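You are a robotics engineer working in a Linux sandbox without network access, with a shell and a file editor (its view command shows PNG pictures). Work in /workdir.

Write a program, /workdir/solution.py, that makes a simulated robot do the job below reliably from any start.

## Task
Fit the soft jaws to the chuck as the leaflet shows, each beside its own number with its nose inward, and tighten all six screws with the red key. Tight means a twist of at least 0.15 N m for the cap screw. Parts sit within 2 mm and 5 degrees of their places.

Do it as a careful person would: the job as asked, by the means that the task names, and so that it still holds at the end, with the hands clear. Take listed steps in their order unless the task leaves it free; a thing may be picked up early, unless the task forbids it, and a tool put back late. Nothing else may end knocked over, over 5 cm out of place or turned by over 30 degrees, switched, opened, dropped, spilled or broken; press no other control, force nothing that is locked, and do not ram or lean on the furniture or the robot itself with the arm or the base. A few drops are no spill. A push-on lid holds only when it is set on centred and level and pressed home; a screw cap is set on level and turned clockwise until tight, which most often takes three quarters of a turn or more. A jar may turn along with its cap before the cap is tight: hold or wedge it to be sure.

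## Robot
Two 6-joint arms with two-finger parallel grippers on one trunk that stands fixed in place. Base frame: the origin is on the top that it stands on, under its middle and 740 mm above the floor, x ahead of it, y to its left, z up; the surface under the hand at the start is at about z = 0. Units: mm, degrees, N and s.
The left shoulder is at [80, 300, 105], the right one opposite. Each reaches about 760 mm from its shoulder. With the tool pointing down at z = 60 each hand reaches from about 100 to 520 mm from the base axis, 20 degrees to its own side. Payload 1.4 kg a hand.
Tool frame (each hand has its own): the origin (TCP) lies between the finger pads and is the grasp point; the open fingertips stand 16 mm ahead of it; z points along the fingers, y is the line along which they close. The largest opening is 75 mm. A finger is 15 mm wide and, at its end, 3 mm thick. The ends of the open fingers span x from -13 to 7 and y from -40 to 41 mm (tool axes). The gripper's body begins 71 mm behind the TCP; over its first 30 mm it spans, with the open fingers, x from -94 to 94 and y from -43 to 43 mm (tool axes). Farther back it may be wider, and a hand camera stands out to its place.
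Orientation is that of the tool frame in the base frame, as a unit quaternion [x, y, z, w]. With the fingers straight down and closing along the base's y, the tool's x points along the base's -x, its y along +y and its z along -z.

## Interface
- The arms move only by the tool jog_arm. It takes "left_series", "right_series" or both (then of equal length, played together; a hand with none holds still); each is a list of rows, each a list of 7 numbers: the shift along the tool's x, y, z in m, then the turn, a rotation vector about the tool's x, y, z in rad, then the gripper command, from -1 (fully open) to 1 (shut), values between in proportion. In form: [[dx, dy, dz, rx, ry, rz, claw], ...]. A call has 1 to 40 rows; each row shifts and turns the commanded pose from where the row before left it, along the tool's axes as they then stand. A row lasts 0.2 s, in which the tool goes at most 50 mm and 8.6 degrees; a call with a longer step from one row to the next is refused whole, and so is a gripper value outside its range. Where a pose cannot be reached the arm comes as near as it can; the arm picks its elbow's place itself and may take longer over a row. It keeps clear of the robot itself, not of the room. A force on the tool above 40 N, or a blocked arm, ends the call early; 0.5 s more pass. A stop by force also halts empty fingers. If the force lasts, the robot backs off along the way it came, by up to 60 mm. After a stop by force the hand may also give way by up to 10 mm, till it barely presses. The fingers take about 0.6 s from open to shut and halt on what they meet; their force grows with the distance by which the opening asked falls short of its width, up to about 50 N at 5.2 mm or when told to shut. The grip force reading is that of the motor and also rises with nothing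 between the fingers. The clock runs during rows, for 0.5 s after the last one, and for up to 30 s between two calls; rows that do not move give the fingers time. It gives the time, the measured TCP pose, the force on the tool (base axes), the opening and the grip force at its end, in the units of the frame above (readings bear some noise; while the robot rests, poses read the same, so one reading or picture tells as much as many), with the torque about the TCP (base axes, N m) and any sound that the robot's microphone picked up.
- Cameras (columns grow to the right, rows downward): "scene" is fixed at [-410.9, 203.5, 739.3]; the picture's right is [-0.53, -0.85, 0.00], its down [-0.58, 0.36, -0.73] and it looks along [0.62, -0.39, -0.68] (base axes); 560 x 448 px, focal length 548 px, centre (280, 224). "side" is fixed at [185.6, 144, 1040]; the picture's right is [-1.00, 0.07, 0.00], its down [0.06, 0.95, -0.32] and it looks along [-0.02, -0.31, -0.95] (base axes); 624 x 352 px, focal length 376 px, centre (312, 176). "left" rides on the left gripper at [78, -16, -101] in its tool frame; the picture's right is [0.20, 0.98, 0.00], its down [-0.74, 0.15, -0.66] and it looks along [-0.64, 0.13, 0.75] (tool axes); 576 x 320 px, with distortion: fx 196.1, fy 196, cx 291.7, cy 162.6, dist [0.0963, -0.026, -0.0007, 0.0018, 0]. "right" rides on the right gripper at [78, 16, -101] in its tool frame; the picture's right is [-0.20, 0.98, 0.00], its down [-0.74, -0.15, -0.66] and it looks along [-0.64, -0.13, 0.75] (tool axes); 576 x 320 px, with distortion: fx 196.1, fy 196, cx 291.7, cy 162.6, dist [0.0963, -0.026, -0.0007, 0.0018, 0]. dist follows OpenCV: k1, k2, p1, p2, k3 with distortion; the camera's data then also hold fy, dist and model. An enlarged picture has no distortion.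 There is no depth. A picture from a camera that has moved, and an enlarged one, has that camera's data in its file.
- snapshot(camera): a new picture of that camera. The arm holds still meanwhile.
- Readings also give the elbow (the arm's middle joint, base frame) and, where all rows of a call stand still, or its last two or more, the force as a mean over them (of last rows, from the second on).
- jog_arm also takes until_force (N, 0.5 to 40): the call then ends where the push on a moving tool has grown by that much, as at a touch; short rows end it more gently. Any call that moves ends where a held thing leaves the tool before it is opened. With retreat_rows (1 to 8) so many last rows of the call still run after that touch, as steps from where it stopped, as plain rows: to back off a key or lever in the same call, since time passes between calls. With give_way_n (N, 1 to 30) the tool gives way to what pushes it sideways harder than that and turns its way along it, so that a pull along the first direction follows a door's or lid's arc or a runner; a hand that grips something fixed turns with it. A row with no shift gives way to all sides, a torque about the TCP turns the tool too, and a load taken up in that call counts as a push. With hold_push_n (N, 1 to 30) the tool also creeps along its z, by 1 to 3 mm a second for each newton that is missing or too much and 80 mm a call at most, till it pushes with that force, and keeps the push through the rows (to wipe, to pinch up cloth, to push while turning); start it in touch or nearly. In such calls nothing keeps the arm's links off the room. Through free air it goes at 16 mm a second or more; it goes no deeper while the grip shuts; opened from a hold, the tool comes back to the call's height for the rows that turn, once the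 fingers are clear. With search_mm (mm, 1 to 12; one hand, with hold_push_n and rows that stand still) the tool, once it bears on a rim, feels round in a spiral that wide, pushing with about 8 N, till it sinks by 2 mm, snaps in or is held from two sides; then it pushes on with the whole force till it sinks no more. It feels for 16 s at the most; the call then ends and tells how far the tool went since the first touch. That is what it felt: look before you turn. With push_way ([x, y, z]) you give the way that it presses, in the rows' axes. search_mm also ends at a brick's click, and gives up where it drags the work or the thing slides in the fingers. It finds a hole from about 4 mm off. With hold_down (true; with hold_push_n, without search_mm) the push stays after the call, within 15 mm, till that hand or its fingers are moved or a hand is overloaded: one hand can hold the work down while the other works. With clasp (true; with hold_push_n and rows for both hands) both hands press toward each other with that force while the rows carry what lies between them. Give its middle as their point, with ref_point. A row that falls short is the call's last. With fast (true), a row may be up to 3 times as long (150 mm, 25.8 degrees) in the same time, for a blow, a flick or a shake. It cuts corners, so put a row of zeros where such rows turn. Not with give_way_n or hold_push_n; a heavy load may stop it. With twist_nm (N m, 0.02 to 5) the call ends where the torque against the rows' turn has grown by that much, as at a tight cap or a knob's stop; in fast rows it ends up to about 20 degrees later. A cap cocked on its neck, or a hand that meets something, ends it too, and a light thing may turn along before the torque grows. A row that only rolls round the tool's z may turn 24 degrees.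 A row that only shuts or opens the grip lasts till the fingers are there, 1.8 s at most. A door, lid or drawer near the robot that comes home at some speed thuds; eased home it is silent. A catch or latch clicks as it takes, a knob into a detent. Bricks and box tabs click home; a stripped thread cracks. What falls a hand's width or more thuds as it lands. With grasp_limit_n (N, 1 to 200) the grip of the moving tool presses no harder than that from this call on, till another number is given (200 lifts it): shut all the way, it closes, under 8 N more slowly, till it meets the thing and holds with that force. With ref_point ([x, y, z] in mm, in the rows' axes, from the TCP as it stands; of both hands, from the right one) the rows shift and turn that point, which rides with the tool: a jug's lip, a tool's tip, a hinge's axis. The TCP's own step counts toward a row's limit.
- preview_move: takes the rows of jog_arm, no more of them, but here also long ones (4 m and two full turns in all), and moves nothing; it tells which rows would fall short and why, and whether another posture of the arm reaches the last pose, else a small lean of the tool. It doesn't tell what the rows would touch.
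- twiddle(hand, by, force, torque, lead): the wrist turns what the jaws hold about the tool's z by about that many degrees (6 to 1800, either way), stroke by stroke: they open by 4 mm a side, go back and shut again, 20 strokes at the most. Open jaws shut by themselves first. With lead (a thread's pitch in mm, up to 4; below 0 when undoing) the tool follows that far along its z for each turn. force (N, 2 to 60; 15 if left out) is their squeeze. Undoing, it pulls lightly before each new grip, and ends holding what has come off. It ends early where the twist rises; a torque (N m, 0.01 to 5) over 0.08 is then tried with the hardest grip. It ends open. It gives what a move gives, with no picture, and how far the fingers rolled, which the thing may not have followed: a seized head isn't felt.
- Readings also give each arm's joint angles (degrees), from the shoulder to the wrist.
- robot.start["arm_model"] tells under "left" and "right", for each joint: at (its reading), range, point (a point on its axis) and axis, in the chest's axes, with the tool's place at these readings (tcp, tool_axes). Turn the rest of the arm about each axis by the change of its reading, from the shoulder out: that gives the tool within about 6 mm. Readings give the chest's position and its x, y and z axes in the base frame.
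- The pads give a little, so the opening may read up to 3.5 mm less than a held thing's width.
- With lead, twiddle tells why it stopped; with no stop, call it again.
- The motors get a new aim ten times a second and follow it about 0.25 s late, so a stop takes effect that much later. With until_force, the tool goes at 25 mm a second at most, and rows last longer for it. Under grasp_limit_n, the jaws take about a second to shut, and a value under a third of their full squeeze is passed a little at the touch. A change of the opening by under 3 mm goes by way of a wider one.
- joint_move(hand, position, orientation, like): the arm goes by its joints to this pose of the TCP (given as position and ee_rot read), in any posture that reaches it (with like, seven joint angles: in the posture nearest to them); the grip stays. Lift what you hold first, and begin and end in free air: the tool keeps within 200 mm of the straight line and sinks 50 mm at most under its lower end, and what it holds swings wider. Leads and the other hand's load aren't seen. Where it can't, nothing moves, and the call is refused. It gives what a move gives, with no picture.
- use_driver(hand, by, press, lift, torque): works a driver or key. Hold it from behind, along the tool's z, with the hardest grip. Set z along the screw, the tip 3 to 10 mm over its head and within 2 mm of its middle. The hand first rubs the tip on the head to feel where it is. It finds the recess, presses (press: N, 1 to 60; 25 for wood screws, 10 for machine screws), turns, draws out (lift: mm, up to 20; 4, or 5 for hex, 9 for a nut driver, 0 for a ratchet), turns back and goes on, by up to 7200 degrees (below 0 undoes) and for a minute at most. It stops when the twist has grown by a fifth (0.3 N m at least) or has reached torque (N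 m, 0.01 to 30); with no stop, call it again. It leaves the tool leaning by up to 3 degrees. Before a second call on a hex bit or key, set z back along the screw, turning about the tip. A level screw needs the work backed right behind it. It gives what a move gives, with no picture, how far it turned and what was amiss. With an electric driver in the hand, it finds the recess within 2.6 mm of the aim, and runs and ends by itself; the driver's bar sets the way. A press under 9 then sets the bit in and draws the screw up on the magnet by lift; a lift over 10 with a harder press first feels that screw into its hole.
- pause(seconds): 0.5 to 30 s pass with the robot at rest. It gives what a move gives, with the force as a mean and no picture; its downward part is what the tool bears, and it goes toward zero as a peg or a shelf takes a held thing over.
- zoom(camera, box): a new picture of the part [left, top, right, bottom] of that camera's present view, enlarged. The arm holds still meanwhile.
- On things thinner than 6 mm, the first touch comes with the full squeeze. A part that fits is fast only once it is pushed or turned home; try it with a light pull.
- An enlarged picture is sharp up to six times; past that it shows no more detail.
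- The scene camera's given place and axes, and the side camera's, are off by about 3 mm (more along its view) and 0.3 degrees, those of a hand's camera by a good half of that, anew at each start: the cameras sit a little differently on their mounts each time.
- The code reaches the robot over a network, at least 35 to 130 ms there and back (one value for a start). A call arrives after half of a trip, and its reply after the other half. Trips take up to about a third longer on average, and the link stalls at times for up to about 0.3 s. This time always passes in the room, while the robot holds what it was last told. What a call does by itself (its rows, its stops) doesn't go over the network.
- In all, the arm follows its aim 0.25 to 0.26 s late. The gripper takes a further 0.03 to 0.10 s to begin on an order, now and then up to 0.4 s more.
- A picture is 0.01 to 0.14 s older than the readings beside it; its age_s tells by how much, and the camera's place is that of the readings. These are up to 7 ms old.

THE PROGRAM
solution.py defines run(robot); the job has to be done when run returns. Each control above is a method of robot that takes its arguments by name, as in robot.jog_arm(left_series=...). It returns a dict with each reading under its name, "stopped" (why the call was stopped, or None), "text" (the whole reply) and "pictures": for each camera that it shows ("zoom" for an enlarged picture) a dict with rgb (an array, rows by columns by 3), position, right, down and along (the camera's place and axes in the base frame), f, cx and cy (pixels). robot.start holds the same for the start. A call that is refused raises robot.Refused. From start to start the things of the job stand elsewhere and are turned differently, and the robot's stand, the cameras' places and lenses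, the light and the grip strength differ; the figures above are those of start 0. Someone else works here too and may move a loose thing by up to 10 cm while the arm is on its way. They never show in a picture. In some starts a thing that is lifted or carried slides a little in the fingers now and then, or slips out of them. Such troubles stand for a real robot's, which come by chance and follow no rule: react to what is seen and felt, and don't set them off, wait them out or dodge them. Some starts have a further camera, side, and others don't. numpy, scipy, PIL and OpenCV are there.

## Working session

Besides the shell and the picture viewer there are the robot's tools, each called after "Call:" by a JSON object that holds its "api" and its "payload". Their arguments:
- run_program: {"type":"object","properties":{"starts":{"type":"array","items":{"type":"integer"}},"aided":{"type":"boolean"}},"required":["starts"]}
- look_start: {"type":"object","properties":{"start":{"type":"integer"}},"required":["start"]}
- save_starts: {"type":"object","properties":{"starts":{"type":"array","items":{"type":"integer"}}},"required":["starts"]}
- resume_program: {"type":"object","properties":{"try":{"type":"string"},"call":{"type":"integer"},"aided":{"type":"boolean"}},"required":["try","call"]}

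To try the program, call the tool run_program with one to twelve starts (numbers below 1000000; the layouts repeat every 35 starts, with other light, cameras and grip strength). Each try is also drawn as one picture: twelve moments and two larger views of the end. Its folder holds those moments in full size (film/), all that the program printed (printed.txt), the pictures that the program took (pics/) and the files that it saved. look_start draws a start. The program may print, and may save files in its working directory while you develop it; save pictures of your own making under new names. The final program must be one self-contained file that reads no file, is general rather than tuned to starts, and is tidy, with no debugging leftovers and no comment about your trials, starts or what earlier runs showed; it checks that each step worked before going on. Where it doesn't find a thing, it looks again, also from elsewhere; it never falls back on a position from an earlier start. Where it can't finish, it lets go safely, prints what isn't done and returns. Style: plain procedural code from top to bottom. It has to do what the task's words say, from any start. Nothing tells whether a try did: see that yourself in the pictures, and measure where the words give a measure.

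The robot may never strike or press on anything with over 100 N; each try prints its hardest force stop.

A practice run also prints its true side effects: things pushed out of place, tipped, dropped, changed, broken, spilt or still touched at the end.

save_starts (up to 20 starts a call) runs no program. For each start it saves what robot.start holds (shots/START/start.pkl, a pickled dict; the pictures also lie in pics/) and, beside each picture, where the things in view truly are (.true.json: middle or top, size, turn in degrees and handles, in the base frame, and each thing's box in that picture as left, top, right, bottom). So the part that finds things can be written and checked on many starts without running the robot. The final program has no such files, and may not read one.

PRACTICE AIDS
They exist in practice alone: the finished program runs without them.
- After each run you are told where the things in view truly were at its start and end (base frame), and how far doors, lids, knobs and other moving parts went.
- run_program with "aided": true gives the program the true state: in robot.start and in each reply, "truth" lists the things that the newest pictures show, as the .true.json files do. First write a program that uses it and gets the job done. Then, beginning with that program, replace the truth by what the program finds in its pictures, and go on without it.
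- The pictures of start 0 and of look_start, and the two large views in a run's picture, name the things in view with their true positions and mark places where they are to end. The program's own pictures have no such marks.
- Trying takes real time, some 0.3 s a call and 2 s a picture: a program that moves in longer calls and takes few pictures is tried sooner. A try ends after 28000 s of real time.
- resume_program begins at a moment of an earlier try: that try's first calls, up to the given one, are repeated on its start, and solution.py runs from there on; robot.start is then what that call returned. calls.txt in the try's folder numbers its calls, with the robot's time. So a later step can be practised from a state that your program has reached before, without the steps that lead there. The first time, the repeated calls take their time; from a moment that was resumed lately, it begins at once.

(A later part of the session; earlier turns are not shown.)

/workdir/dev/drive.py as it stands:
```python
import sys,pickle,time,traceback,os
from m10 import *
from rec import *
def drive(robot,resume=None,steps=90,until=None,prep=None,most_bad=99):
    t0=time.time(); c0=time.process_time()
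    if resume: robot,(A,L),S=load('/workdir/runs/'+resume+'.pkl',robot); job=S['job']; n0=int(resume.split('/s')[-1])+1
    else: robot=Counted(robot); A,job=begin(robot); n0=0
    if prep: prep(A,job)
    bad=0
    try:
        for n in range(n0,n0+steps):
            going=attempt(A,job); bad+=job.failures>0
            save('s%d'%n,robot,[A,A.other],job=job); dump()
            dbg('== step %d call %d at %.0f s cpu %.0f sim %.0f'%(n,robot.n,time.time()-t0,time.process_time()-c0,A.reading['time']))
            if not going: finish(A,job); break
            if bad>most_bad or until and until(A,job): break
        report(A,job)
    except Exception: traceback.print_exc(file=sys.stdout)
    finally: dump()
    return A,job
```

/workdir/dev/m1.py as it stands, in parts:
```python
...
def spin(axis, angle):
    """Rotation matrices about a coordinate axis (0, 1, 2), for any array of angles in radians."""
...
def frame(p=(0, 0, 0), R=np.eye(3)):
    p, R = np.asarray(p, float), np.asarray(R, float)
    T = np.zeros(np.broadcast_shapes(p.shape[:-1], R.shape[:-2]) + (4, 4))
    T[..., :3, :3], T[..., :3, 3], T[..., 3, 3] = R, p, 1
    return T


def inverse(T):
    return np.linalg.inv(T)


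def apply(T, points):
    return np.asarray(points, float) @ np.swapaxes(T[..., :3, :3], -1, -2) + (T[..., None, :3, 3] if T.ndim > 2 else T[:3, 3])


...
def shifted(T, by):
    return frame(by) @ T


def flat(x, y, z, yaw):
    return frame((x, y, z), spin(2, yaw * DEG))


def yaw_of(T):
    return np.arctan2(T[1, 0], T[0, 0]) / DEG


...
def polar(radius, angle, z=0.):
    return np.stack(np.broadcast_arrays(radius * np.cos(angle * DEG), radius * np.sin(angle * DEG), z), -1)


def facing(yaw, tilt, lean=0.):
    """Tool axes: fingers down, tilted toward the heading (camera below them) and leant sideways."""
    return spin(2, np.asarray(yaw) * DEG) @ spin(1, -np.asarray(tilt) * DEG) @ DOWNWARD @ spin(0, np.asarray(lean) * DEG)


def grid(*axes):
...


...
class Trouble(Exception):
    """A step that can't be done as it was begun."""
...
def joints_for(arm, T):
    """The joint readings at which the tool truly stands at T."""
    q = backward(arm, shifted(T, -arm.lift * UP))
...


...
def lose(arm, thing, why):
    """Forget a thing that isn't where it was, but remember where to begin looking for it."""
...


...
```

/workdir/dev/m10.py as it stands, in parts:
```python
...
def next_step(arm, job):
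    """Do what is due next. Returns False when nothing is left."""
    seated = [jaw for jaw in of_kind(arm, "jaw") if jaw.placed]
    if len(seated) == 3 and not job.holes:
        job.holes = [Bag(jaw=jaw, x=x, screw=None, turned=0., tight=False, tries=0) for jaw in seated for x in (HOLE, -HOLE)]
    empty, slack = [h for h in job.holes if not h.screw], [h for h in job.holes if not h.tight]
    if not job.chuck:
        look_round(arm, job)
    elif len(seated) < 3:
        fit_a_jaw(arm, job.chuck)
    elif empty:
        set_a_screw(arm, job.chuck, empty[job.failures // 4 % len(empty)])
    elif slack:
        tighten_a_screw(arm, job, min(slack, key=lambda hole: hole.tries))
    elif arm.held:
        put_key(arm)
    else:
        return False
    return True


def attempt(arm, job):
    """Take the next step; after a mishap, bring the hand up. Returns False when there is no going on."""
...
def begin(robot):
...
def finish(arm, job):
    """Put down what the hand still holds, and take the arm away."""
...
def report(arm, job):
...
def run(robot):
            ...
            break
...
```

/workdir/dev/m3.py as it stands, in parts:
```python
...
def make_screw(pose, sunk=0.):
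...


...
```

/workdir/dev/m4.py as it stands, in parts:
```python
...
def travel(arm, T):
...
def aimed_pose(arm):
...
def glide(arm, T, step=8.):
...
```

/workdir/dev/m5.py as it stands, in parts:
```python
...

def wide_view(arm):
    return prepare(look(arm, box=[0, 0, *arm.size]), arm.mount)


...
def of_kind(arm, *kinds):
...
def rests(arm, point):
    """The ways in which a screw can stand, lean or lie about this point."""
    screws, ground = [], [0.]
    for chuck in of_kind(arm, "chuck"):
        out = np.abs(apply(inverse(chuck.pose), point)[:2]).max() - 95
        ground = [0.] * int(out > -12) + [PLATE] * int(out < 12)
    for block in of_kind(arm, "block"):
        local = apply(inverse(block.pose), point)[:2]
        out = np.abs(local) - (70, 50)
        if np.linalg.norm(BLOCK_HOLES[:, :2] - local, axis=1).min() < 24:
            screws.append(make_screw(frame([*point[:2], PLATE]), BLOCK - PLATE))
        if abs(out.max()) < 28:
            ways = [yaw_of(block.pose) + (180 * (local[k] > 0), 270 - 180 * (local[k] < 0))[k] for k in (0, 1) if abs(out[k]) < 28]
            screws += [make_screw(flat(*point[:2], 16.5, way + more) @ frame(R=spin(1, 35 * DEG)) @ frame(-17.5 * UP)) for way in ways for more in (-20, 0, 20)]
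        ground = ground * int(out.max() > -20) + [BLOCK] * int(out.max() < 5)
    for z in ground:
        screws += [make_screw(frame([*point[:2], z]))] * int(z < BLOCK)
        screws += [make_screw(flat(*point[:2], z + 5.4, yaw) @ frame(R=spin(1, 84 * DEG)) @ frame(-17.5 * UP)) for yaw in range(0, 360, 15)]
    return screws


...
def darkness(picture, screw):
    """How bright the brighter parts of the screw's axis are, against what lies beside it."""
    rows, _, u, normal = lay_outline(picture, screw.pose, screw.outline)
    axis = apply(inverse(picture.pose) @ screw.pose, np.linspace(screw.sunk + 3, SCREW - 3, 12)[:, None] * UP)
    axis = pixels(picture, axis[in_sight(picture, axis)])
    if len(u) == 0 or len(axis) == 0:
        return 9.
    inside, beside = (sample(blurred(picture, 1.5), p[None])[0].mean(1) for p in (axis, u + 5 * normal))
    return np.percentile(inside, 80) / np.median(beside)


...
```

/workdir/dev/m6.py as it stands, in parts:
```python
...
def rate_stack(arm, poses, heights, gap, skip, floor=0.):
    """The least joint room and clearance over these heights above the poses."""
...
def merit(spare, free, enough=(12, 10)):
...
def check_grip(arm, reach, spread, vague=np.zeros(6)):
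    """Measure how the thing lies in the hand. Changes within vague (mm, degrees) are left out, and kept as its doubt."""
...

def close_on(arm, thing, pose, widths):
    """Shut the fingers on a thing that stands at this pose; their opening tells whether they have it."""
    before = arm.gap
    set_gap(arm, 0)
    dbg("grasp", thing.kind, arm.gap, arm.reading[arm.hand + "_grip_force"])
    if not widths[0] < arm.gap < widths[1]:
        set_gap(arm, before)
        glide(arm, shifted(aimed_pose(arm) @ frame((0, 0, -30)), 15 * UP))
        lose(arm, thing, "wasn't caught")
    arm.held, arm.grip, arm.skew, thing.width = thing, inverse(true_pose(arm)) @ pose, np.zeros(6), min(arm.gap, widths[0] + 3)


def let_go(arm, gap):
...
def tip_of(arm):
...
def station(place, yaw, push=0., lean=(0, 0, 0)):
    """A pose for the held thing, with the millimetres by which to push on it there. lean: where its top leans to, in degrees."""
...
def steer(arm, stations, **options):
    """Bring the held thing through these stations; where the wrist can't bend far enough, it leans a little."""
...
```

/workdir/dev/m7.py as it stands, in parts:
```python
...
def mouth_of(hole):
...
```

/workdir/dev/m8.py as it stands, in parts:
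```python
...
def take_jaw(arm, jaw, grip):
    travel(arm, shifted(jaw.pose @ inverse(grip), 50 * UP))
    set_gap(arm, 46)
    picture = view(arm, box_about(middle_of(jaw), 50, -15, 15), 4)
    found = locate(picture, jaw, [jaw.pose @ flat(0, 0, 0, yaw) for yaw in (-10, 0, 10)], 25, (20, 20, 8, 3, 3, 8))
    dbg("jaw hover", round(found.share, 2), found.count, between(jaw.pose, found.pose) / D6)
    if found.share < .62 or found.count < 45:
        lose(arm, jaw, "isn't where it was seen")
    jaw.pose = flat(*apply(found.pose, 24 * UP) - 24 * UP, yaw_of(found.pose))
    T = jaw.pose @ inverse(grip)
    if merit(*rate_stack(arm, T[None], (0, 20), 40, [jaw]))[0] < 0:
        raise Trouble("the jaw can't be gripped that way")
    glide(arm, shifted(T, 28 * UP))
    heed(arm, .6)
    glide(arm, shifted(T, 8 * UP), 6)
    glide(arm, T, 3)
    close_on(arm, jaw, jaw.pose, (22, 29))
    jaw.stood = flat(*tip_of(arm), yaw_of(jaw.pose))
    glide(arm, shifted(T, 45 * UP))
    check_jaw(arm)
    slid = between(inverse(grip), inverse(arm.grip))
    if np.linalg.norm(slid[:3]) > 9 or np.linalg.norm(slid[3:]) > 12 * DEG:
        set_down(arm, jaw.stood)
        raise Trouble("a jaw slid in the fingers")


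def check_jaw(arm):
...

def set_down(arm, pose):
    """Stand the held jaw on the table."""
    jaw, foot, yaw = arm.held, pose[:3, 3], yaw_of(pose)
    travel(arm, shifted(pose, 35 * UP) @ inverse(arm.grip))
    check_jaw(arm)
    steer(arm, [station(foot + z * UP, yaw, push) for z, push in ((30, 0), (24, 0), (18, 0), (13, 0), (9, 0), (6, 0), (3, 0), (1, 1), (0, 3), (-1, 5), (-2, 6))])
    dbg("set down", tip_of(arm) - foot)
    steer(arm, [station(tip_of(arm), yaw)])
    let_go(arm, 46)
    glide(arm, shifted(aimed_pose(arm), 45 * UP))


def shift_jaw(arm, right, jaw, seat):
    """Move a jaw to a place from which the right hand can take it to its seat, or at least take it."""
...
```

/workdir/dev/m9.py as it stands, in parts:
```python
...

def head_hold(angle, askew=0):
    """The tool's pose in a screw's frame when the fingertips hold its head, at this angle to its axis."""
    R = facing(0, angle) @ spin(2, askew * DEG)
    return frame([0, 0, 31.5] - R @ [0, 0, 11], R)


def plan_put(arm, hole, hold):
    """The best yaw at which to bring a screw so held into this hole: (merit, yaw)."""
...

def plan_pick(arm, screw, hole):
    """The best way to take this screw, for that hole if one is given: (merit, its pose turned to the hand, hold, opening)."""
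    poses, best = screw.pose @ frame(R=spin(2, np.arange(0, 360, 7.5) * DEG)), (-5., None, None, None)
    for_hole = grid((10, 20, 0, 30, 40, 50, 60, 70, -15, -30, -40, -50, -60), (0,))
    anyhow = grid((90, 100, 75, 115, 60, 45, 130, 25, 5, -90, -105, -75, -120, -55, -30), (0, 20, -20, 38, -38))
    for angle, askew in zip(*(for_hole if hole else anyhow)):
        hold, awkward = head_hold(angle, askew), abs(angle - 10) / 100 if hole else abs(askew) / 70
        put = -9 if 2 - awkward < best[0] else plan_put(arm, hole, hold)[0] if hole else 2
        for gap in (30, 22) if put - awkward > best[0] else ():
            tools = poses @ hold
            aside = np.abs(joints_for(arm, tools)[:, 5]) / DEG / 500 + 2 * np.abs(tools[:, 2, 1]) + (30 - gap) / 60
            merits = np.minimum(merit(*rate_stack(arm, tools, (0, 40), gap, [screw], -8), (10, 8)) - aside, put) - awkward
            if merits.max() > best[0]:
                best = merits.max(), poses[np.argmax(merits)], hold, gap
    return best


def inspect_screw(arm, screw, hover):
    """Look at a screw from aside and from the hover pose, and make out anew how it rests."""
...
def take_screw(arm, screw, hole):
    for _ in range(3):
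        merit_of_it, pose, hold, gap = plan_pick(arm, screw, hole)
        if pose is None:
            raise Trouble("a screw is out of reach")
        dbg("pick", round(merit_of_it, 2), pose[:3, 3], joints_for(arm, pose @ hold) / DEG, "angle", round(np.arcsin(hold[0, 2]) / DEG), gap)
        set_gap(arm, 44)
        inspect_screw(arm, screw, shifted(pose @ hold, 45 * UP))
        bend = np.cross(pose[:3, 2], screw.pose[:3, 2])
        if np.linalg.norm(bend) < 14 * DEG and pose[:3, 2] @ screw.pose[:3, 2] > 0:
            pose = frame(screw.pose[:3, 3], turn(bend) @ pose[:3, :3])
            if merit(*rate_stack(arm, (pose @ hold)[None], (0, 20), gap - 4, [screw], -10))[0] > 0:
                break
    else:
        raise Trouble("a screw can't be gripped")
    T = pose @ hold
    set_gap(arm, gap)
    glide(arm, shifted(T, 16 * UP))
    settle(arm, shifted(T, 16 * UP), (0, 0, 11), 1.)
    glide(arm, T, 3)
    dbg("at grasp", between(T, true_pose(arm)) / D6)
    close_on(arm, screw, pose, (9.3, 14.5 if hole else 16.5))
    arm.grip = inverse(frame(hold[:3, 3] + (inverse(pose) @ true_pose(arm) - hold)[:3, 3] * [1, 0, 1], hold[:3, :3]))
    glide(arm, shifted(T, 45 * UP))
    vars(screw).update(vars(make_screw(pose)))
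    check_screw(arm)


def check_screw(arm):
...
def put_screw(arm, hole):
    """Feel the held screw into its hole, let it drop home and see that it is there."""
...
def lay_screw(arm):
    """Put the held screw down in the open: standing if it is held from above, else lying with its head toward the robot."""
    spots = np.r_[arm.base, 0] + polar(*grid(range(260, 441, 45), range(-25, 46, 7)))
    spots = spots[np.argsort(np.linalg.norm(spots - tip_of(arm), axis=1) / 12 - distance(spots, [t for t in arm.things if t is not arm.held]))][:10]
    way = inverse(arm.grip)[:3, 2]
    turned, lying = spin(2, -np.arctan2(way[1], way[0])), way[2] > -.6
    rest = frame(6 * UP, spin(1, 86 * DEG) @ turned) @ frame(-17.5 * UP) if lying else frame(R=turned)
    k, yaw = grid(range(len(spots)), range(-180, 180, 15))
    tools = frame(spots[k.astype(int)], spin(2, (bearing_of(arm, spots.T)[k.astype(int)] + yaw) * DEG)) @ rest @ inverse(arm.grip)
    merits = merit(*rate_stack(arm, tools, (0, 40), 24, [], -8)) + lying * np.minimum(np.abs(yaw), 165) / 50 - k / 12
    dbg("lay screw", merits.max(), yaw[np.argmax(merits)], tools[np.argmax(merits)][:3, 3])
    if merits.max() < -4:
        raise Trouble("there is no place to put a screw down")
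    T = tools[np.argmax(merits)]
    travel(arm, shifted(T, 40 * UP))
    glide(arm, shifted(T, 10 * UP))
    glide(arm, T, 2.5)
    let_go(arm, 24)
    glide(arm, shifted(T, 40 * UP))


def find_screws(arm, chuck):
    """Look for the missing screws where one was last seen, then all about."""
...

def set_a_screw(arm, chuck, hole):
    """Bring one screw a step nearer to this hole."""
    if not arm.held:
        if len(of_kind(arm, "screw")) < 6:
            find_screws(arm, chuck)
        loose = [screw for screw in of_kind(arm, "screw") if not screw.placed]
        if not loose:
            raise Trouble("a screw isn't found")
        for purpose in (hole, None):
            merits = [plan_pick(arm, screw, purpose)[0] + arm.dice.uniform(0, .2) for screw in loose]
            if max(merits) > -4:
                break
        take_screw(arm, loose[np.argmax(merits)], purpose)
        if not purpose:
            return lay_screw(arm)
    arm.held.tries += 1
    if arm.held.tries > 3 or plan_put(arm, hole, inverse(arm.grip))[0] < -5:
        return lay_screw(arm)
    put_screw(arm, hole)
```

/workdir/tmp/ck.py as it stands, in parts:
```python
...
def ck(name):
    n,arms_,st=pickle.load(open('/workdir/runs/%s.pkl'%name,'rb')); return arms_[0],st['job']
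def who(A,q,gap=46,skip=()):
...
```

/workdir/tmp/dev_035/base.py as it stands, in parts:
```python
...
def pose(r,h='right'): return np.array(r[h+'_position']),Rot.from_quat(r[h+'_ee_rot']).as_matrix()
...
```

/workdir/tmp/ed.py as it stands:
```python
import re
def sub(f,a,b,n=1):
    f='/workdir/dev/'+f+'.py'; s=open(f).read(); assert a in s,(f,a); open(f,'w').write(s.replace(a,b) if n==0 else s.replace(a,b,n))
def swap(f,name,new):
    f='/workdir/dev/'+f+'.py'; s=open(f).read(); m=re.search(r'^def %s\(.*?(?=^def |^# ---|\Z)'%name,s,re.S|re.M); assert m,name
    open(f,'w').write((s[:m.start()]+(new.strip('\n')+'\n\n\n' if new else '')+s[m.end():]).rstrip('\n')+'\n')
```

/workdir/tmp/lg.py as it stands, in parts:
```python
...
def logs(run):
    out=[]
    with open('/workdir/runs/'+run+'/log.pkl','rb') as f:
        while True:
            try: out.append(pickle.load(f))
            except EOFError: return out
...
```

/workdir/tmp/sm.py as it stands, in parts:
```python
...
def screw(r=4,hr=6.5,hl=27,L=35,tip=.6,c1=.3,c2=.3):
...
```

View /workdir/tmp/a.jpg

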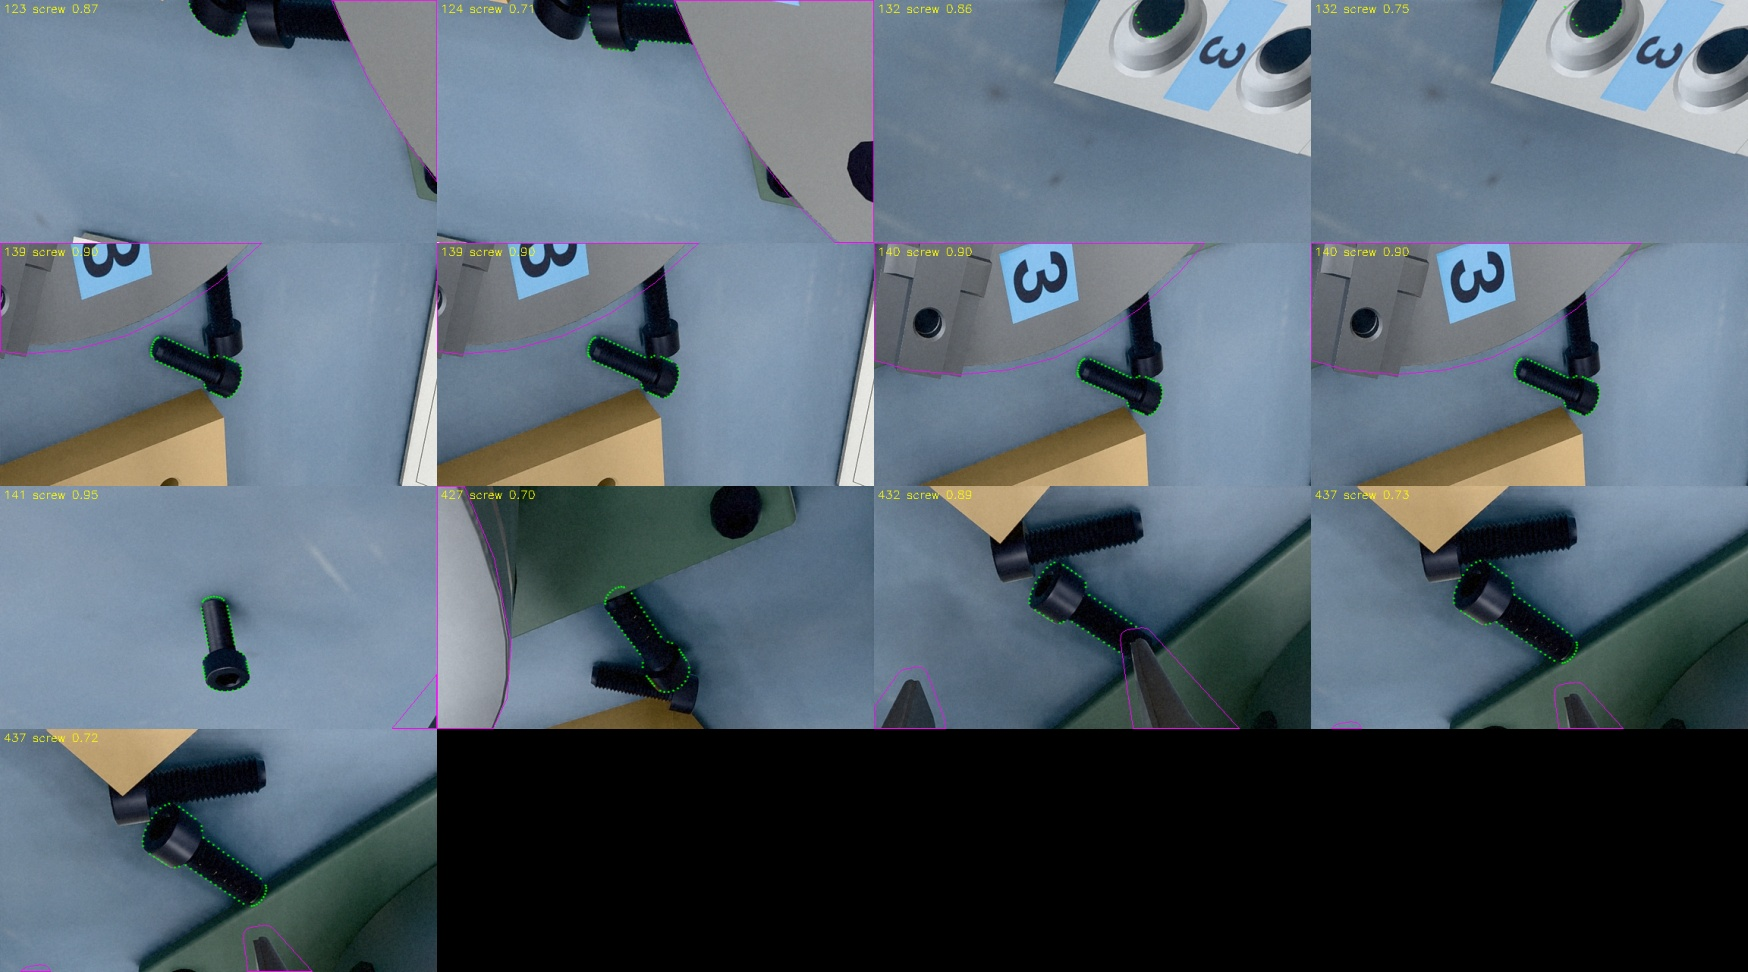

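```bash
cd /workdir; grep -n -B4 "slipped" runs/041_start56/dbg.txt | cut -c1-170 | head -50; grep -l slipped runs/*/dbg.txt; tail -25 runs/041_start56/printed.txt
```

```text
115-grasp screw 11.6 49.6
116-in hand 0.78 28 [ 0.33  0.63  0.67  1.87 -1.16  0.  ] gap 11.6
117-  [call 216] SOUND ['heard: thud']
118-STOP stopped in row 18 (right hand): the held thing left the tool; the commanded pose is now the measured one 0.0 [-33.86 -23.62 115.71  73.81  13.78  42.98]
119:TROUBLE the screw slipped from the fingers
--
371-in hand 0.45 9 [-0.76  1.13  1.42  0.52  0.24 -0.  ] gap 11.4
372-in hand 0.62 10 [-0.89  1.68  3.43  0.56 13.83  0.  ] gap 11.4
373-lay screw 4.488518999545633 165.0 [ 256.44 -145.05   11.23]
374-STOP stopped in row 4 (right hand): the held thing left the tool; the commanded pose is now the measured one 0.0 [ 35.36  12.71 113.84  56.33  -2.53  12.45]
375:TROUBLE the screw slipped from the fingers
--
478-in hand 0.33 7 [-1.01  2.81  1.62 -0.26 -0.18  0.  ] gap 12.0
479-in hand 0.13 4 [-0.33 -4.37  1.47 -0.03 -0.99  0.  ] gap 12.0
480-lay screw 4.91382856681834 -165.0 [ 258.43 -148.49   16.95]
481-STOP stopped in row 2 (right hand): the held thing left the tool; the commanded pose is now the measured one 0.0 [34.04 27.33 92.9  80.77 -4.55  8.04]
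482:TROUBLE the screw slipped from the fingers
--
491-screw? [ 269.87 -119.22    5.08] score 0.79 share 0.75 n 45 dark 0.02 tilt 86 sunk 0 [ 269.46 -120.93    3.48]
492-at grasp [-0.23 -1.09  0.21  0.27 -0.55  0.28]
493-grasp screw 11.8 50.2
494-STOP stopped in row 6 (right hand): the held thing left the tool; the commanded pose is now the measured one 0.0 [ 50.    22.01  95.34  70.54   5.02 -29.88]
495:TROUBLE the screw slipped from the fingers
--
795-screw? [ 245.12 -116.05    6.41] score 0.72 share 0.50 n 31 dark 0.19 tilt 86 sunk 0 [ 245.36 -116.34    4.34]
796-at grasp [ 1.23  0.43  0.75  0.01  0.05 -0.11]
797-grasp screw 11.8 50.4
798-STOP None 0.0 [40.49 27.91 92.22 81.31 -5.19  9.99]
799:TROUBLE the screw slipped from the fingers
runs/041_start56/dbg.txt
Trying again: the screw slipped from the fingers
Trying again: the screw slipped from the fingers
Trying again: the screw slipped from the fingers
Trying again: the screw slipped from the fingers
Trying again: the screw slipped from the fingers
Not done: 0 jaws aren't fitted, 1 screws aren't in and 6 aren't tight.
```

```bash
cd /workdir/tmp; cp -r ../dev dev_041; cat > e1.py <<'E'
from ed import *
# in-block guesses at the holes themselves
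sub('m5','''        if np.linalg.norm(BLOCK_HOLES[:, :2] - local, axis=1).min() < 24:
            screws.append(make_screw(frame([*point[:2], PLATE]), BLOCK - PLATE))
''','''        for hole in apply(block.pose, BLOCK_HOLES[np.linalg.norm(BLOCK_HOLES[:, :2] - local, axis=1) < 34]):
            screws.append(make_screw(frame([*(hole + .25 * (point - hole))[:2], PLATE]), BLOCK - PLATE))
''')
swap('m9','head_hold','''
def screw_hold(angle, askew=0, shank=False):
    """The tool's pose in a screw's frame when the fingertips hold its head or shank, at this angle to its axis."""
    R = facing(0, angle) @ spin(2, askew * DEG)
    return frame([0, 0, 15 if shank else 31.5] - R @ [0, 0, 12.5 if shank else 11], R)
''')
swap('m9','plan_pick','''
def plan_pick(arm, screw, hole):
    """The best way to take this screw, for that hole if one is given: (merit, its pose turned to the hand, hold, opening)."""
    poses, best = screw.pose @ frame(R=spin(2, np.arange(0, 360, 7.5) * DEG)), (-5., None, None, None)
    for_hole = grid((False,), (10, 20, 0, 30, 40, 50, 60, 70, -15, -30, -40, -50, -60), (0,))
    anyhow = grid((False, True), (-50, 45, 25, 5, -30, 90, 100, 75, 115, 60, 130, -90, -105, -75, -120), (0, 20, -20, 38, -38))
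    for shank, angle, askew in zip(*(for_hole if hole else anyhow)):
        hold = screw_hold(angle, askew, shank)
        awkward = abs(angle - 10) / 100 if hole else abs(askew) / 70 + .4 * (abs(angle) > 50) + .4 * shank
        put = -9 if 2 - awkward < best[0] or shank and abs(abs(angle) - 95) > 30 else plan_put(arm, hole, hold)[0] if hole else 2
        for gap in (30, 22) if put - awkward > best[0] else ():
            tools = poses @ hold
            aside = np.abs(joints_for(arm, tools)[:, 5]) / DEG / 500 + 2 * np.abs(tools[:, 2, 1]) + (30 - gap) / 60
            merits = np.minimum(merit(*rate_stack(arm, tools, (0, 40), gap, [screw], -8), (10, 8)) - aside, put) - awkward
            if merits.max() > best[0]:
                best = merits.max(), poses[np.argmax(merits)], hold, gap
    return best
''')
sub('m9','''            raise Trouble("a screw is out of reach")''','''            lose(arm, screw, "is out of reach")''')
sub('m9','close_on(arm, screw, pose, (9.3, 14.5 if hole else 16.5))','close_on(arm, screw, pose, (9.3, 14.5) if hole else (4, 16.5))')
swap('m9','set_a_screw','''
def set_a_screw(arm, chuck, holes):
    """Bring one screw a step nearer to the first of these holes that it can be brought to."""
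    if not arm.held:
        if len(of_kind(arm, "screw")) < 6:
            find_screws(arm, chuck)
        loose = [screw for screw in of_kind(arm, "screw") if not screw.placed]
        if not loose:
            raise Trouble("a screw isn't found")
        for purpose in holes + [None]:
            merits = [plan_pick(arm, screw, purpose)[0] + arm.dice.uniform(0, .2) for screw in loose]
            if max(merits) > -4:
                break
        take_screw(arm, loose[np.argmax(merits)], purpose)
        holes = [purpose] + holes if purpose else []
    arm.held.tries += 1
    for hole in holes if arm.held.tries < 4 else ():
        if plan_put(arm, hole, inverse(arm.grip))[0] > -5:
            return put_screw(arm, hole)
    lay_screw(arm)


def list_holes(arm, jaws):
    """The six holes, first those that take a screw from the fewest sides."""
    holes = [Bag(jaw=jaw, x=x, screw=None, turned=0., tight=False, tries=0) for jaw in jaws for x in (HOLE, -HOLE)]
    return sorted(holes, key=lambda hole: sum(plan_put(arm, hole, screw_hold(angle))[0] for angle in (-60, -50, -40, 60)))
''')
sub('m9','''    T = tools[np.argmax(merits)]
    travel(arm, shifted(T, 40 * UP))
''','''    T = tools[np.argmax(merits)]
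    if not lying:
        return set_down(arm, T @ arm.grip)
    travel(arm, shifted(T, 40 * UP))
''')
swap('m9','check_screw','')
sub('m9','check_screw(arm)','check_load(arm)',0)
swap('m8','check_jaw','')
sub('m8','check_jaw(arm)','check_load(arm)',0)
swap('m8','set_down','')
sub('m6','''def close_on(''','''def check_load(arm):
    """Look at the jaw or screw in the hand; if it isn't where it was, it has slid between the fingers."""
    if arm.held.kind == "jaw":
        return check_grip(arm, 5, (3, 3, 3, 3, 5, 3)) or check_grip(arm, 22, (10, 3, 10, 3, 20, 3))
    return check_grip(arm, 4, (.7, .5, .7, 1, 1.5, 1)) or check_grip(arm, 10, (4, .5, 4, 1, 15, 1))


def close_on(''')
open('/workdir/dev/m6.py','a').write('''

def set_down(arm, pose):
    """Stand the held thing on the table."""
    foot, yaw = pose[:3, 3], yaw_of(pose)
    travel(arm, shifted(pose, 35 * UP) @ inverse(arm.grip))
    check_load(arm)
    steer(arm, [station(foot + z * UP, yaw, push) for z, push in ((30, 0), (24, 0), (18, 0), (13, 0), (9, 0), (6, 0), (3, 0), (1, 1), (0, 3), (-1, 5), (-2, 6))])
    dbg("set down", tip_of(arm) - foot)
    steer(arm, [station(tip_of(arm), yaw)])
    let_go(arm, arm.gap + 20)
    glide(arm, shifted(aimed_pose(arm), 45 * UP))
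''')
sub('m10','''[Bag(jaw=jaw, x=x, screw=None, turned=0., tight=False, tries=0) for jaw in seated for x in (HOLE, -HOLE)]''','list_holes(arm, seated)')
sub('m10','''empty[job.failures // 4 % len(empty)])''','''empty[::-1] if job.failures % 4 > 1 else empty)''')
E
python e1.py; cat > e2.py <<'E'
from ck import *
import time
for r in ('041_start56/s10','041_start43/s19','041_start97/s19'):
    A,job=ck(r); t=time.time()
    keep=[t_ for t_ in A.things]
    A.things[:]=[t_ for t_ in keep if t_.kind!='screw']
    print([ (mouth_of(h)[:2].round()) for h in list_holes(A,of_kind(A,'jaw'))],time.time()-t)
    A.things[:]=keep
    s=[s for s in of_kind(A,'screw') if not s.placed][0]
    t=time.time(); m,pose,hold,gap=plan_pick(A,s,None); print(m,gap,time.time()-t)
    if pose is not None: print(hold, joints_for(A,pose@hold)/DEG,(pose@hold)[:3,3], who(A,joints_for(A,pose@hold),gap,[s]))
E
python e2.py
```

```text
[array([ 203., -292.]), array([ 216., -315.]), array([ 215., -388.]), array([ 202., -410.]), array([ 279., -352.]), array([ 305., -352.])] 0.19611716270446777
1.5696033514278844 30 0.662663459777832
[[ 0.26  0.   -0.97 10.63]
 [ 0.    1.    0.    0.  ]
 [ 0.97  0.    0.26 28.65]
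 [ 0.    0.    0.    1.  ]] [ 41.88  26.45 102.15  68.05   2.88 -11.26] [ 257.87 -147.22   17.83] {}
[array([ 442., -187.]), array([ 461., -169.]), array([ 430., -283.]), array([ 423., -258.]), array([ 372., -206.]), array([ 347., -199.])] 0.20815348625183105
-5.0 None 1.6406311988830566
[array([ 457., -179.]), array([ 475., -160.]), array([ 446., -274.]), array([ 439., -249.]), array([ 387., -198.]), array([ 362., -192.])] 0.22601842880249023
-5.0 None 1.2964489459991455
```

```bash
cd /workdir/tmp; cat > e1.py <<'E'
from ck import *
A,job=ck('041_start97/s19')
s=[s for s in of_kind(A,'screw') if not s.placed][0]
poses=s.pose @ frame(R=spin(2, np.arange(0, 360, 7.5) * DEG))
res=[]
for a in (90, 100, 75, 115, 60, 45, 130, 25, 5, -90, -105, -75, -120, -55, -30):
  for sk in (0,20,-20,38,-38,55,-55):
    T=poses@screw_hold(a,sk,True)
    sp,fr=rate_stack(A,T,(0,40),22,[s],-8)
    m=np.minimum(sp,fr)-20*np.abs(T[:,2,1])
    k=np.argmax(m); res.append((round(m[k],1),a,sk,round(sp[k],1),round(fr[k],1),round(T[k,2,1],2),T[k]))
for r in sorted(res,key=lambda r:-r[0])[:10]:
    q=joints_for(A,r[-1]); print([float(x) for x in r[:-1]],q/DEG,who(A,q,22,[s]))
print(apply(inverse(of_kind(A,'block')[0].pose),apply(s.pose,[[0,0,0],[0,0,15],[0,0,35]])))
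print(apply(inverse(of_kind(A,'chuck')[0].pose),apply(s.pose,[[0,0,0],[0,0,15],[0,0,35]])))
E
python e1.py
```

```text
[-4.8, 115.0, -20.0, 45.5, -4.0, -0.04] [  1.05  34.21  86.97  32.89  -7.32 -23.18] {'chuck1': 3, 'jaw4': -1, 'block7': -4, 'screw8': 5, 'screw9': 31}
[-5.9, 100.0, -38.0, 17.3, -5.1, -0.04] [  2.96  47.62  61.16  60.27  -5.91 -41.74] {'chuck1': 15, 'leaflet2': 55, 'jaw4': 27, 'block7': -5, 'screw8': 33, 'screw9': 57}
[-6.0, 115.0, -38.0, 45.9, -4.4, -0.08] [ -0.47  33.55  88.58  32.48 -14.85 -39.45] {'chuck1': 5, 'jaw4': 21, 'block7': -4, 'screw8': 30, 'screw9': 48}
[-6.2, 130.0, -20.0, 61.9, -5.9, 0.01] [ -2.39  25.78 108.08   5.44 -15.75 -18.32] {'chuck1': -6, 'jaw4': 3, 'block7': -4, 'screw8': 12, 'screw9': 38}
[-6.9, 100.0, -20.0, 14.8, -6.1, 0.04] [  1.62  50.    56.9   62.35  -6.2  -25.07] {'chuck1': 18, 'leaflet2': 53, 'jaw4': 4, 'block7': -6, 'screw8': 12, 'screw9': 38}
[-7.3, 100.0, -55.0, 18.2, -6.6, -0.04] [  1.07  45.75  64.63  59.54 -13.72 -59.43] {'chuck1': 18, 'jaw4': 35, 'block7': -7, 'screw8': 46, 'screw9': 58}
[-7.8, 115.0, -55.0, 45.7, -6.6, -0.06] [ -5.25  34.45  89.4   32.82 -30.61 -54.86] {'chuck1': 13, 'jaw4': 22, 'block7': -7, 'screw8': 36, 'screw9': 54}
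[-8.1, -90.0, -55.0, 1.2, -7.2, 0.05] [ -2.17  44.83  67.28  66.55   1.98 114.78] {'chuck1': 17, 'leaflet2': 45, 'jaw4': 28, 'block7': -7, 'screw8': 41, 'screw9': 58}
[-9.2, 130.0, -55.0, 50.9, -5.1, -0.21] [ -5.21  25.65 111.56   1.69 -29.11 -45.36] {'chuck1': 0, 'jaw4': 5, 'block7': -5, 'screw8': 15, 'screw9': 36, 'jaw13': 57}
[-9.3, 100.0, 38.0, 17.4, -6.5, 0.14] [-0.57 48.52 60.02 60.1   0.68 29.55] {'chuck1': 21, 'jaw4': -4, 'block7': -7, 'screw8': 23, 'screw9': 4, 'screw11': 47, 'jaw12': 27, 'jaw13': 2, 'screw14': 15}
[[ 92.68 -33.79   4.  ]
 [ 83.2  -45.38   4.86]
 [ 70.55 -60.83   6.02]]
[[  23.91 -125.88  -51.5 ]
 [  35.66 -135.15  -50.64]
 [  51.34 -147.51  -49.48]]
```

```bash
cd /workdir/tmp; cat > e1.py <<'E'
from ed import *
sub('m9','15 if shank else 31.5','9 if shank else 31.5')
sub('m9','''for gap in (30, 22) if put - awkward > best[0] else ():''','''for gap in np.array([30, 22]) - 7 * shank if put - awkward > best[0] else ():''')
sub('m9','.4 * (abs(angle) > 50) + .4 * shank','.7 * (abs(angle) > 50) + .3 * shank')
E
python e1.py; python e2.py
```

```text
[array([ 203., -292.]), array([ 216., -315.]), array([ 215., -388.]), array([ 202., -410.]), array([ 279., -352.]), array([ 305., -352.])] 0.25420260429382324
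1.2696033514278844 30.0 0.6472508907318115
[[ 0.26  0.   -0.97 10.63]
 [ 0.    1.    0.    0.  ]
 [ 0.97  0.    0.26 28.65]
 [ 0.    0.    0.    1.  ]] [ 41.88  26.45 102.15  68.05   2.88 -11.26] [ 257.87 -147.22   17.83] {}
[array([ 442., -187.]), array([ 461., -169.]), array([ 430., -283.]), array([ 423., -258.]), array([ 372., -206.]), array([ 347., -199.])] 0.27837181091308594
-5.0 None 1.761232852935791
[array([ 457., -179.]), array([ 475., -160.]), array([ 446., -274.]), array([ 439., -249.]), array([ 387., -198.]), array([ 362., -192.])] 0.29094362258911133
-0.7315192085746601 15.0 1.6120688915252686
[[  0.14   0.11   0.98 -12.31]
 [ -0.62   0.79   0.     0.  ]
 [ -0.78  -0.61   0.17   6.83]
 [  0.     0.     0.     1.  ]] [  5.8   45.51  65.47  57.56   2.15 -40.25] [ 540.71 -278.58   16.68] {'chuck1': 6, 'leaflet2': 52, 'jaw4': 15, 'block7': 3, 'screw8': 20, 'screw9': 42}
```

```bash
cd /workdir/tmp; cat > e1.py <<'E'
from ck import *
A,job=ck('041_start56/s10')
A.things[:]=[t for t in A.things if t.kind in('mast',)]
for r in (260,300,340,380,420,460):
  for off in (180,150):
    s=make_screw(flat(*np.r_[A.base,0]+polar(r,-20,5.4),-20+off)@frame(R=spin(1,84*DEG))@frame(-17.5*UP))
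    poses=s.pose @ frame(R=spin(2, np.arange(0, 360, 7.5) * DEG)); out=[]
    for a in (-30,-40,-50,-60,50,60):
        T=poses@screw_hold(a); sp,fr=rate_stack(A,T,(0,40),30,[s],-8)
        m=merit(sp,fr,(10,8))-2*np.abs(T[:,2,1]); k=np.argmax(m); out.append('%5.2f(%3.0f %3.0f %.1f)'%(m[k],sp[k],fr[k],T[k,2,1]))
    print(r,off,*out)
E
python e1.py
```

```text
260 180 -9.00(-81 -99 0.0) -9.00(-82 -99 0.0) -9.00(-82 -99 0.0)  1.91( 27   7 0.0) -9.00(-63 -99 0.0) -9.00(-63 -99 0.0)
260 150 -9.00(-78 -99 0.0)  1.84( 15   7 0.0)  1.86( 22   7 0.0)  1.91( 30   7 0.0) -9.00(-10 -99 0.0) -9.00(-14 -99 0.0)
300 180 -9.00(-96 -99 0.0)  1.83( 14   7 0.0)  1.86( 25   7 0.0)  1.91( 35   7 0.0) -9.00(-63 -99 0.0) -9.00(-63 -99 0.0)
300 150 -9.00(-90 -99 0.0)  1.84( 21   7 0.0)  1.86( 29   7 0.0)  1.91( 38   7 0.0) -9.00(-16 -99 0.0) -9.00(-19 -99 0.0)
340 180 -9.00(-87 -99 0.0)  1.83( 21   7 0.0)  1.86( 32   7 0.0)  1.91( 44   7 0.0) -9.00(-63 -99 0.0) -9.00(-63 -99 0.0)
340 150 -9.00(-86 -99 0.0)  1.83( 28   7 0.0)  1.86( 37   7 0.0)  1.91( 47   7 0.0) -9.00(-20 -99 0.0) -9.00(-22 -99 0.0)
380 180 -9.00(-75 -99 0.0)  1.83( 30   7 0.0)  1.86( 41   7 0.0)  1.91( 52   7 0.0) -9.00(-63 -99 0.0) -9.00(-63 -99 0.0)
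380 150 -9.00(-75 -99 0.0)  1.83( 36   7 0.0)  1.86( 46   7 0.0)  1.91( 47   7 0.0) -9.00(-23 -99 0.0) -9.00(-24 -99 0.0)
420 180 -9.00(-65 -99 0.0)  1.83( 39   7 0.0)  1.86( 51   7 0.0)  1.91( 50   7 0.0) -9.00(-63 -99 0.0) -9.00(-63 -99 0.0)
420 150 -9.00(-65 -99 0.0)  1.84( 45   7 0.0)  1.86( 56   7 0.0)  1.91( 45   7 0.0) -9.00(-25 -99 0.0) -9.00(-26 -99 0.0)
460 180 -9.00(-65 -99 0.0)  1.83( 48   7 0.0)  1.86( 61   7 0.0)  1.91( 46   7 0.0) -9.00(-63 -99 0.0) -9.00(-63 -99 0.0)
460 150 -9.00(-55 -99 0.0)  1.84( 55   7 0.0)  1.86( 56   7 0.0)  1.91( 41   7 0.0) -9.00(-27 -99 0.0) -9.00(-27 -99 0.0)
```

```bash
cd /workdir/tmp; cat > e1.py <<'E'
from ed import *
sub('m9','range(260, 441, 45)','range(305, 441, 45)')
E
python e1.py
cat > ../dev/rec.py <<'E'
"""Development helpers: call counting, checkpoints."""
import pickle, time, copy, types, sys, traceback
from m10 import *
np.set_printoptions(precision=2,suppress=True,linewidth=200)
NOW=[0]; LOG=[]
class Counted:
    def __init__(s,robot,n=0): s.r=robot; s.n=n; s.start=robot.start; s.Refused=robot.Refused
    def __getattr__(s,name):
        f=getattr(s.r,name)
        def g(**k):
            out=f(**k); s.n+=1; s.last=out; NOW[0]=s.n
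            open('trace.txt','a').write('#%d %s %s\n%s\n'%(s.n,name,{a:(len(v) if a.endswith('series') else v) for a,v in k.items()},out['text'] if name!='zoom' else ''))
            if out.get('sound') or 'sound' in out['text'] or 'heard' in out['text']: dbg('  [call %d] SOUND'%s.n,[l for l in out['text'].split('\n') if 'sound' in l or 'heard' in l])
            return out
        return g
class Pk(pickle.Pickler):
    def persistent_id(s,o): return o.__name__ if isinstance(o,types.FunctionType) and o.__name__.endswith('_outline') else None
class Un(pickle.Unpickler):
    def persistent_load(s,n): return globals()[n]
    def find_class(s,m,n): return globals()[n] if n.endswith('_outline') else super().find_class(m,n)
def save(name,robot,arms,**state):
    for a in arms: a.robot=None; a.reading={k:v for k,v in a.reading.items() if k!='pictures'}
    with open(name+'.pkl','wb') as f: Pk(f).dump((robot.n,arms,state))
    for a in arms: a.robot=robot
def load(path,robot):
    n,arms,state=Un(open(path,'rb')).load(); r=Counted(robot,n)
    for a in arms: a.robot=r
    return r,arms,state
def pack(pic):
    p=copy.copy(pic); p.blurs={}; p.rgb=cv2.imencode(".jpg",(pic.rgb if pic.rgb.dtype=="u1" else np.clip(np.exp(pic.rgb/40)-24.5,0,255).astype("u1"))[...,::-1],[1,96,cv2.IMWRITE_JPEG_SAMPLING_FACTOR,cv2.IMWRITE_JPEG_SAMPLING_FACTOR_444])[1]; p.hidden=cv2.imencode('.png',pic.hidden)[1]; return p
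def record(tag,pic,thing,pose,**more): LOG.append(dict(tag=tag,pic=pack(pic),outline=thing.outline if thing else None,pose=pose,call=NOW[0],**more))
def dump():
    with open('log.pkl','ab') as f:
        for e in LOG: Pk(f).dump(e)
    LOG.clear()
def hook():
    space=globals(); _locate,_wide=locate,wide_view
    def locate_(picture,thing,poses,*a,**k):
        f=_locate(picture,thing,poses,*a,**k); record(thing.kind,picture,thing,f.pose.copy(),prior=poses[0].copy(),share=f.share); return f
    def wide_(arm):
        p=_wide(arm); record('wide',p,None,None); return p
    space['locate'],space['wide_view']=locate_,wide_
def drive(robot,resume=None,steps=90,until=None,prep=None,most_bad=99):
    hook(); t0=time.time(); c0=time.process_time()
    if resume: robot,(A,L),S=load('/workdir/runs/'+resume+'.pkl',robot); job=S['job']; n0=int(resume.split('/s')[-1])+1
    else: robot=Counted(robot); A,job=begin(robot); n0=0
    if prep: prep(A,job)
    bad=0
    try:
        for n in range(n0,n0+steps):
            going=attempt(A,job); bad+=job.failures>0
            save('s%d'%n,robot,[A,A.other],job=job); dump()
            dbg('== step %d call %d at %.0f s cpu %.0f sim %.0f'%(n,robot.n,time.time()-t0,time.process_time()-c0,A.reading['time']))
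            if not going: finish(A,job); break
            if bad>most_bad or until and until(A,job): break
        report(A,job)
    except Exception: traceback.print_exc(file=sys.stdout)
    finally: dump()
    return A,job
E
rm ../dev/drive.py
cat > build.py <<'E'
"""build.py clean | build.py dbg "<drive arguments>" [extra code file]"""
import re,sys,ast
def merged():
    parts=[]
    for k in range(1,11):
        s=open('/workdir/dev/m%d.py'%k).read()
        parts.append(re.sub(r'^from m\d+ import \*\n+','',s).strip('\n'))
    return '\n\n\n'.join(parts)+'\n'
s=merged()
if sys.argv[1]=='clean':
    s=''.join(l for l in s.splitlines(True) if '# DBG' not in l and not l.strip().startswith('dbg('))
    s=open('/workdir/dev/head.txt').read()+s
    out=sys.argv[2] if len(sys.argv)>2 else '/workdir/solution.py'
else:
    s+='\n\n'+open('/workdir/dev/rec.py').read().replace('from m10 import *\n','')
    if len(sys.argv)>3: s+='\n'+open(sys.argv[3]).read()
    s+='\ndef run(robot): drive(robot,%s)\n'%sys.argv[2]
    out='/workdir/solution.py'
ast.parse(s); open(out,'w').write(s); print(out,len(s.splitlines()),'lines')
E
cat > ../dev/head.txt <<'E'
"""Fit the three soft jaws to the chuck, put in their six screws and tighten them with the red key.

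Things are found by fitting their outlines to enlarged pictures of the hand cameras. The arm is first
calibrated on the chuck; the last millimetres of each fit are found by touch. Units: mm and degrees.
"""
E
python - <<'E'
import re
s=open('ck.py').read().replace("from m10 import *","from rec import *").replace("pickle.load(open('/workdir/runs/%s.pkl'%name,'rb'))","Un(open('/workdir/runs/%s.pkl'%name,'rb')).load()"); open('ck.py','w').write(s)
s=open('lg.py').read().replace("import sys\n","import sys\nfrom rec import Un\n").replace("pickle.load(f)","Un(f).load()"); open('lg.py','w').write(s)
E
python build.py clean /workdir/tmp/clean.py; python -m pyflakes clean.py; python build.py dbg "most_bad=14"; python e2.py | head -3
```

```text
/workdir/tmp/clean.py 2030 lines
/workdir/solution.py 2133 lines
[array([ 203., -292.]), array([ 216., -315.]), array([ 215., -388.]), array([ 202., -410.]), array([ 279., -352.]), array([ 305., -352.])] 0.24405908584594727
1.2696033514278844 30.0 0.6109161376953125
[[ 0.26  0.   -0.97 10.63]
python3.13: No module named pyflakes
```

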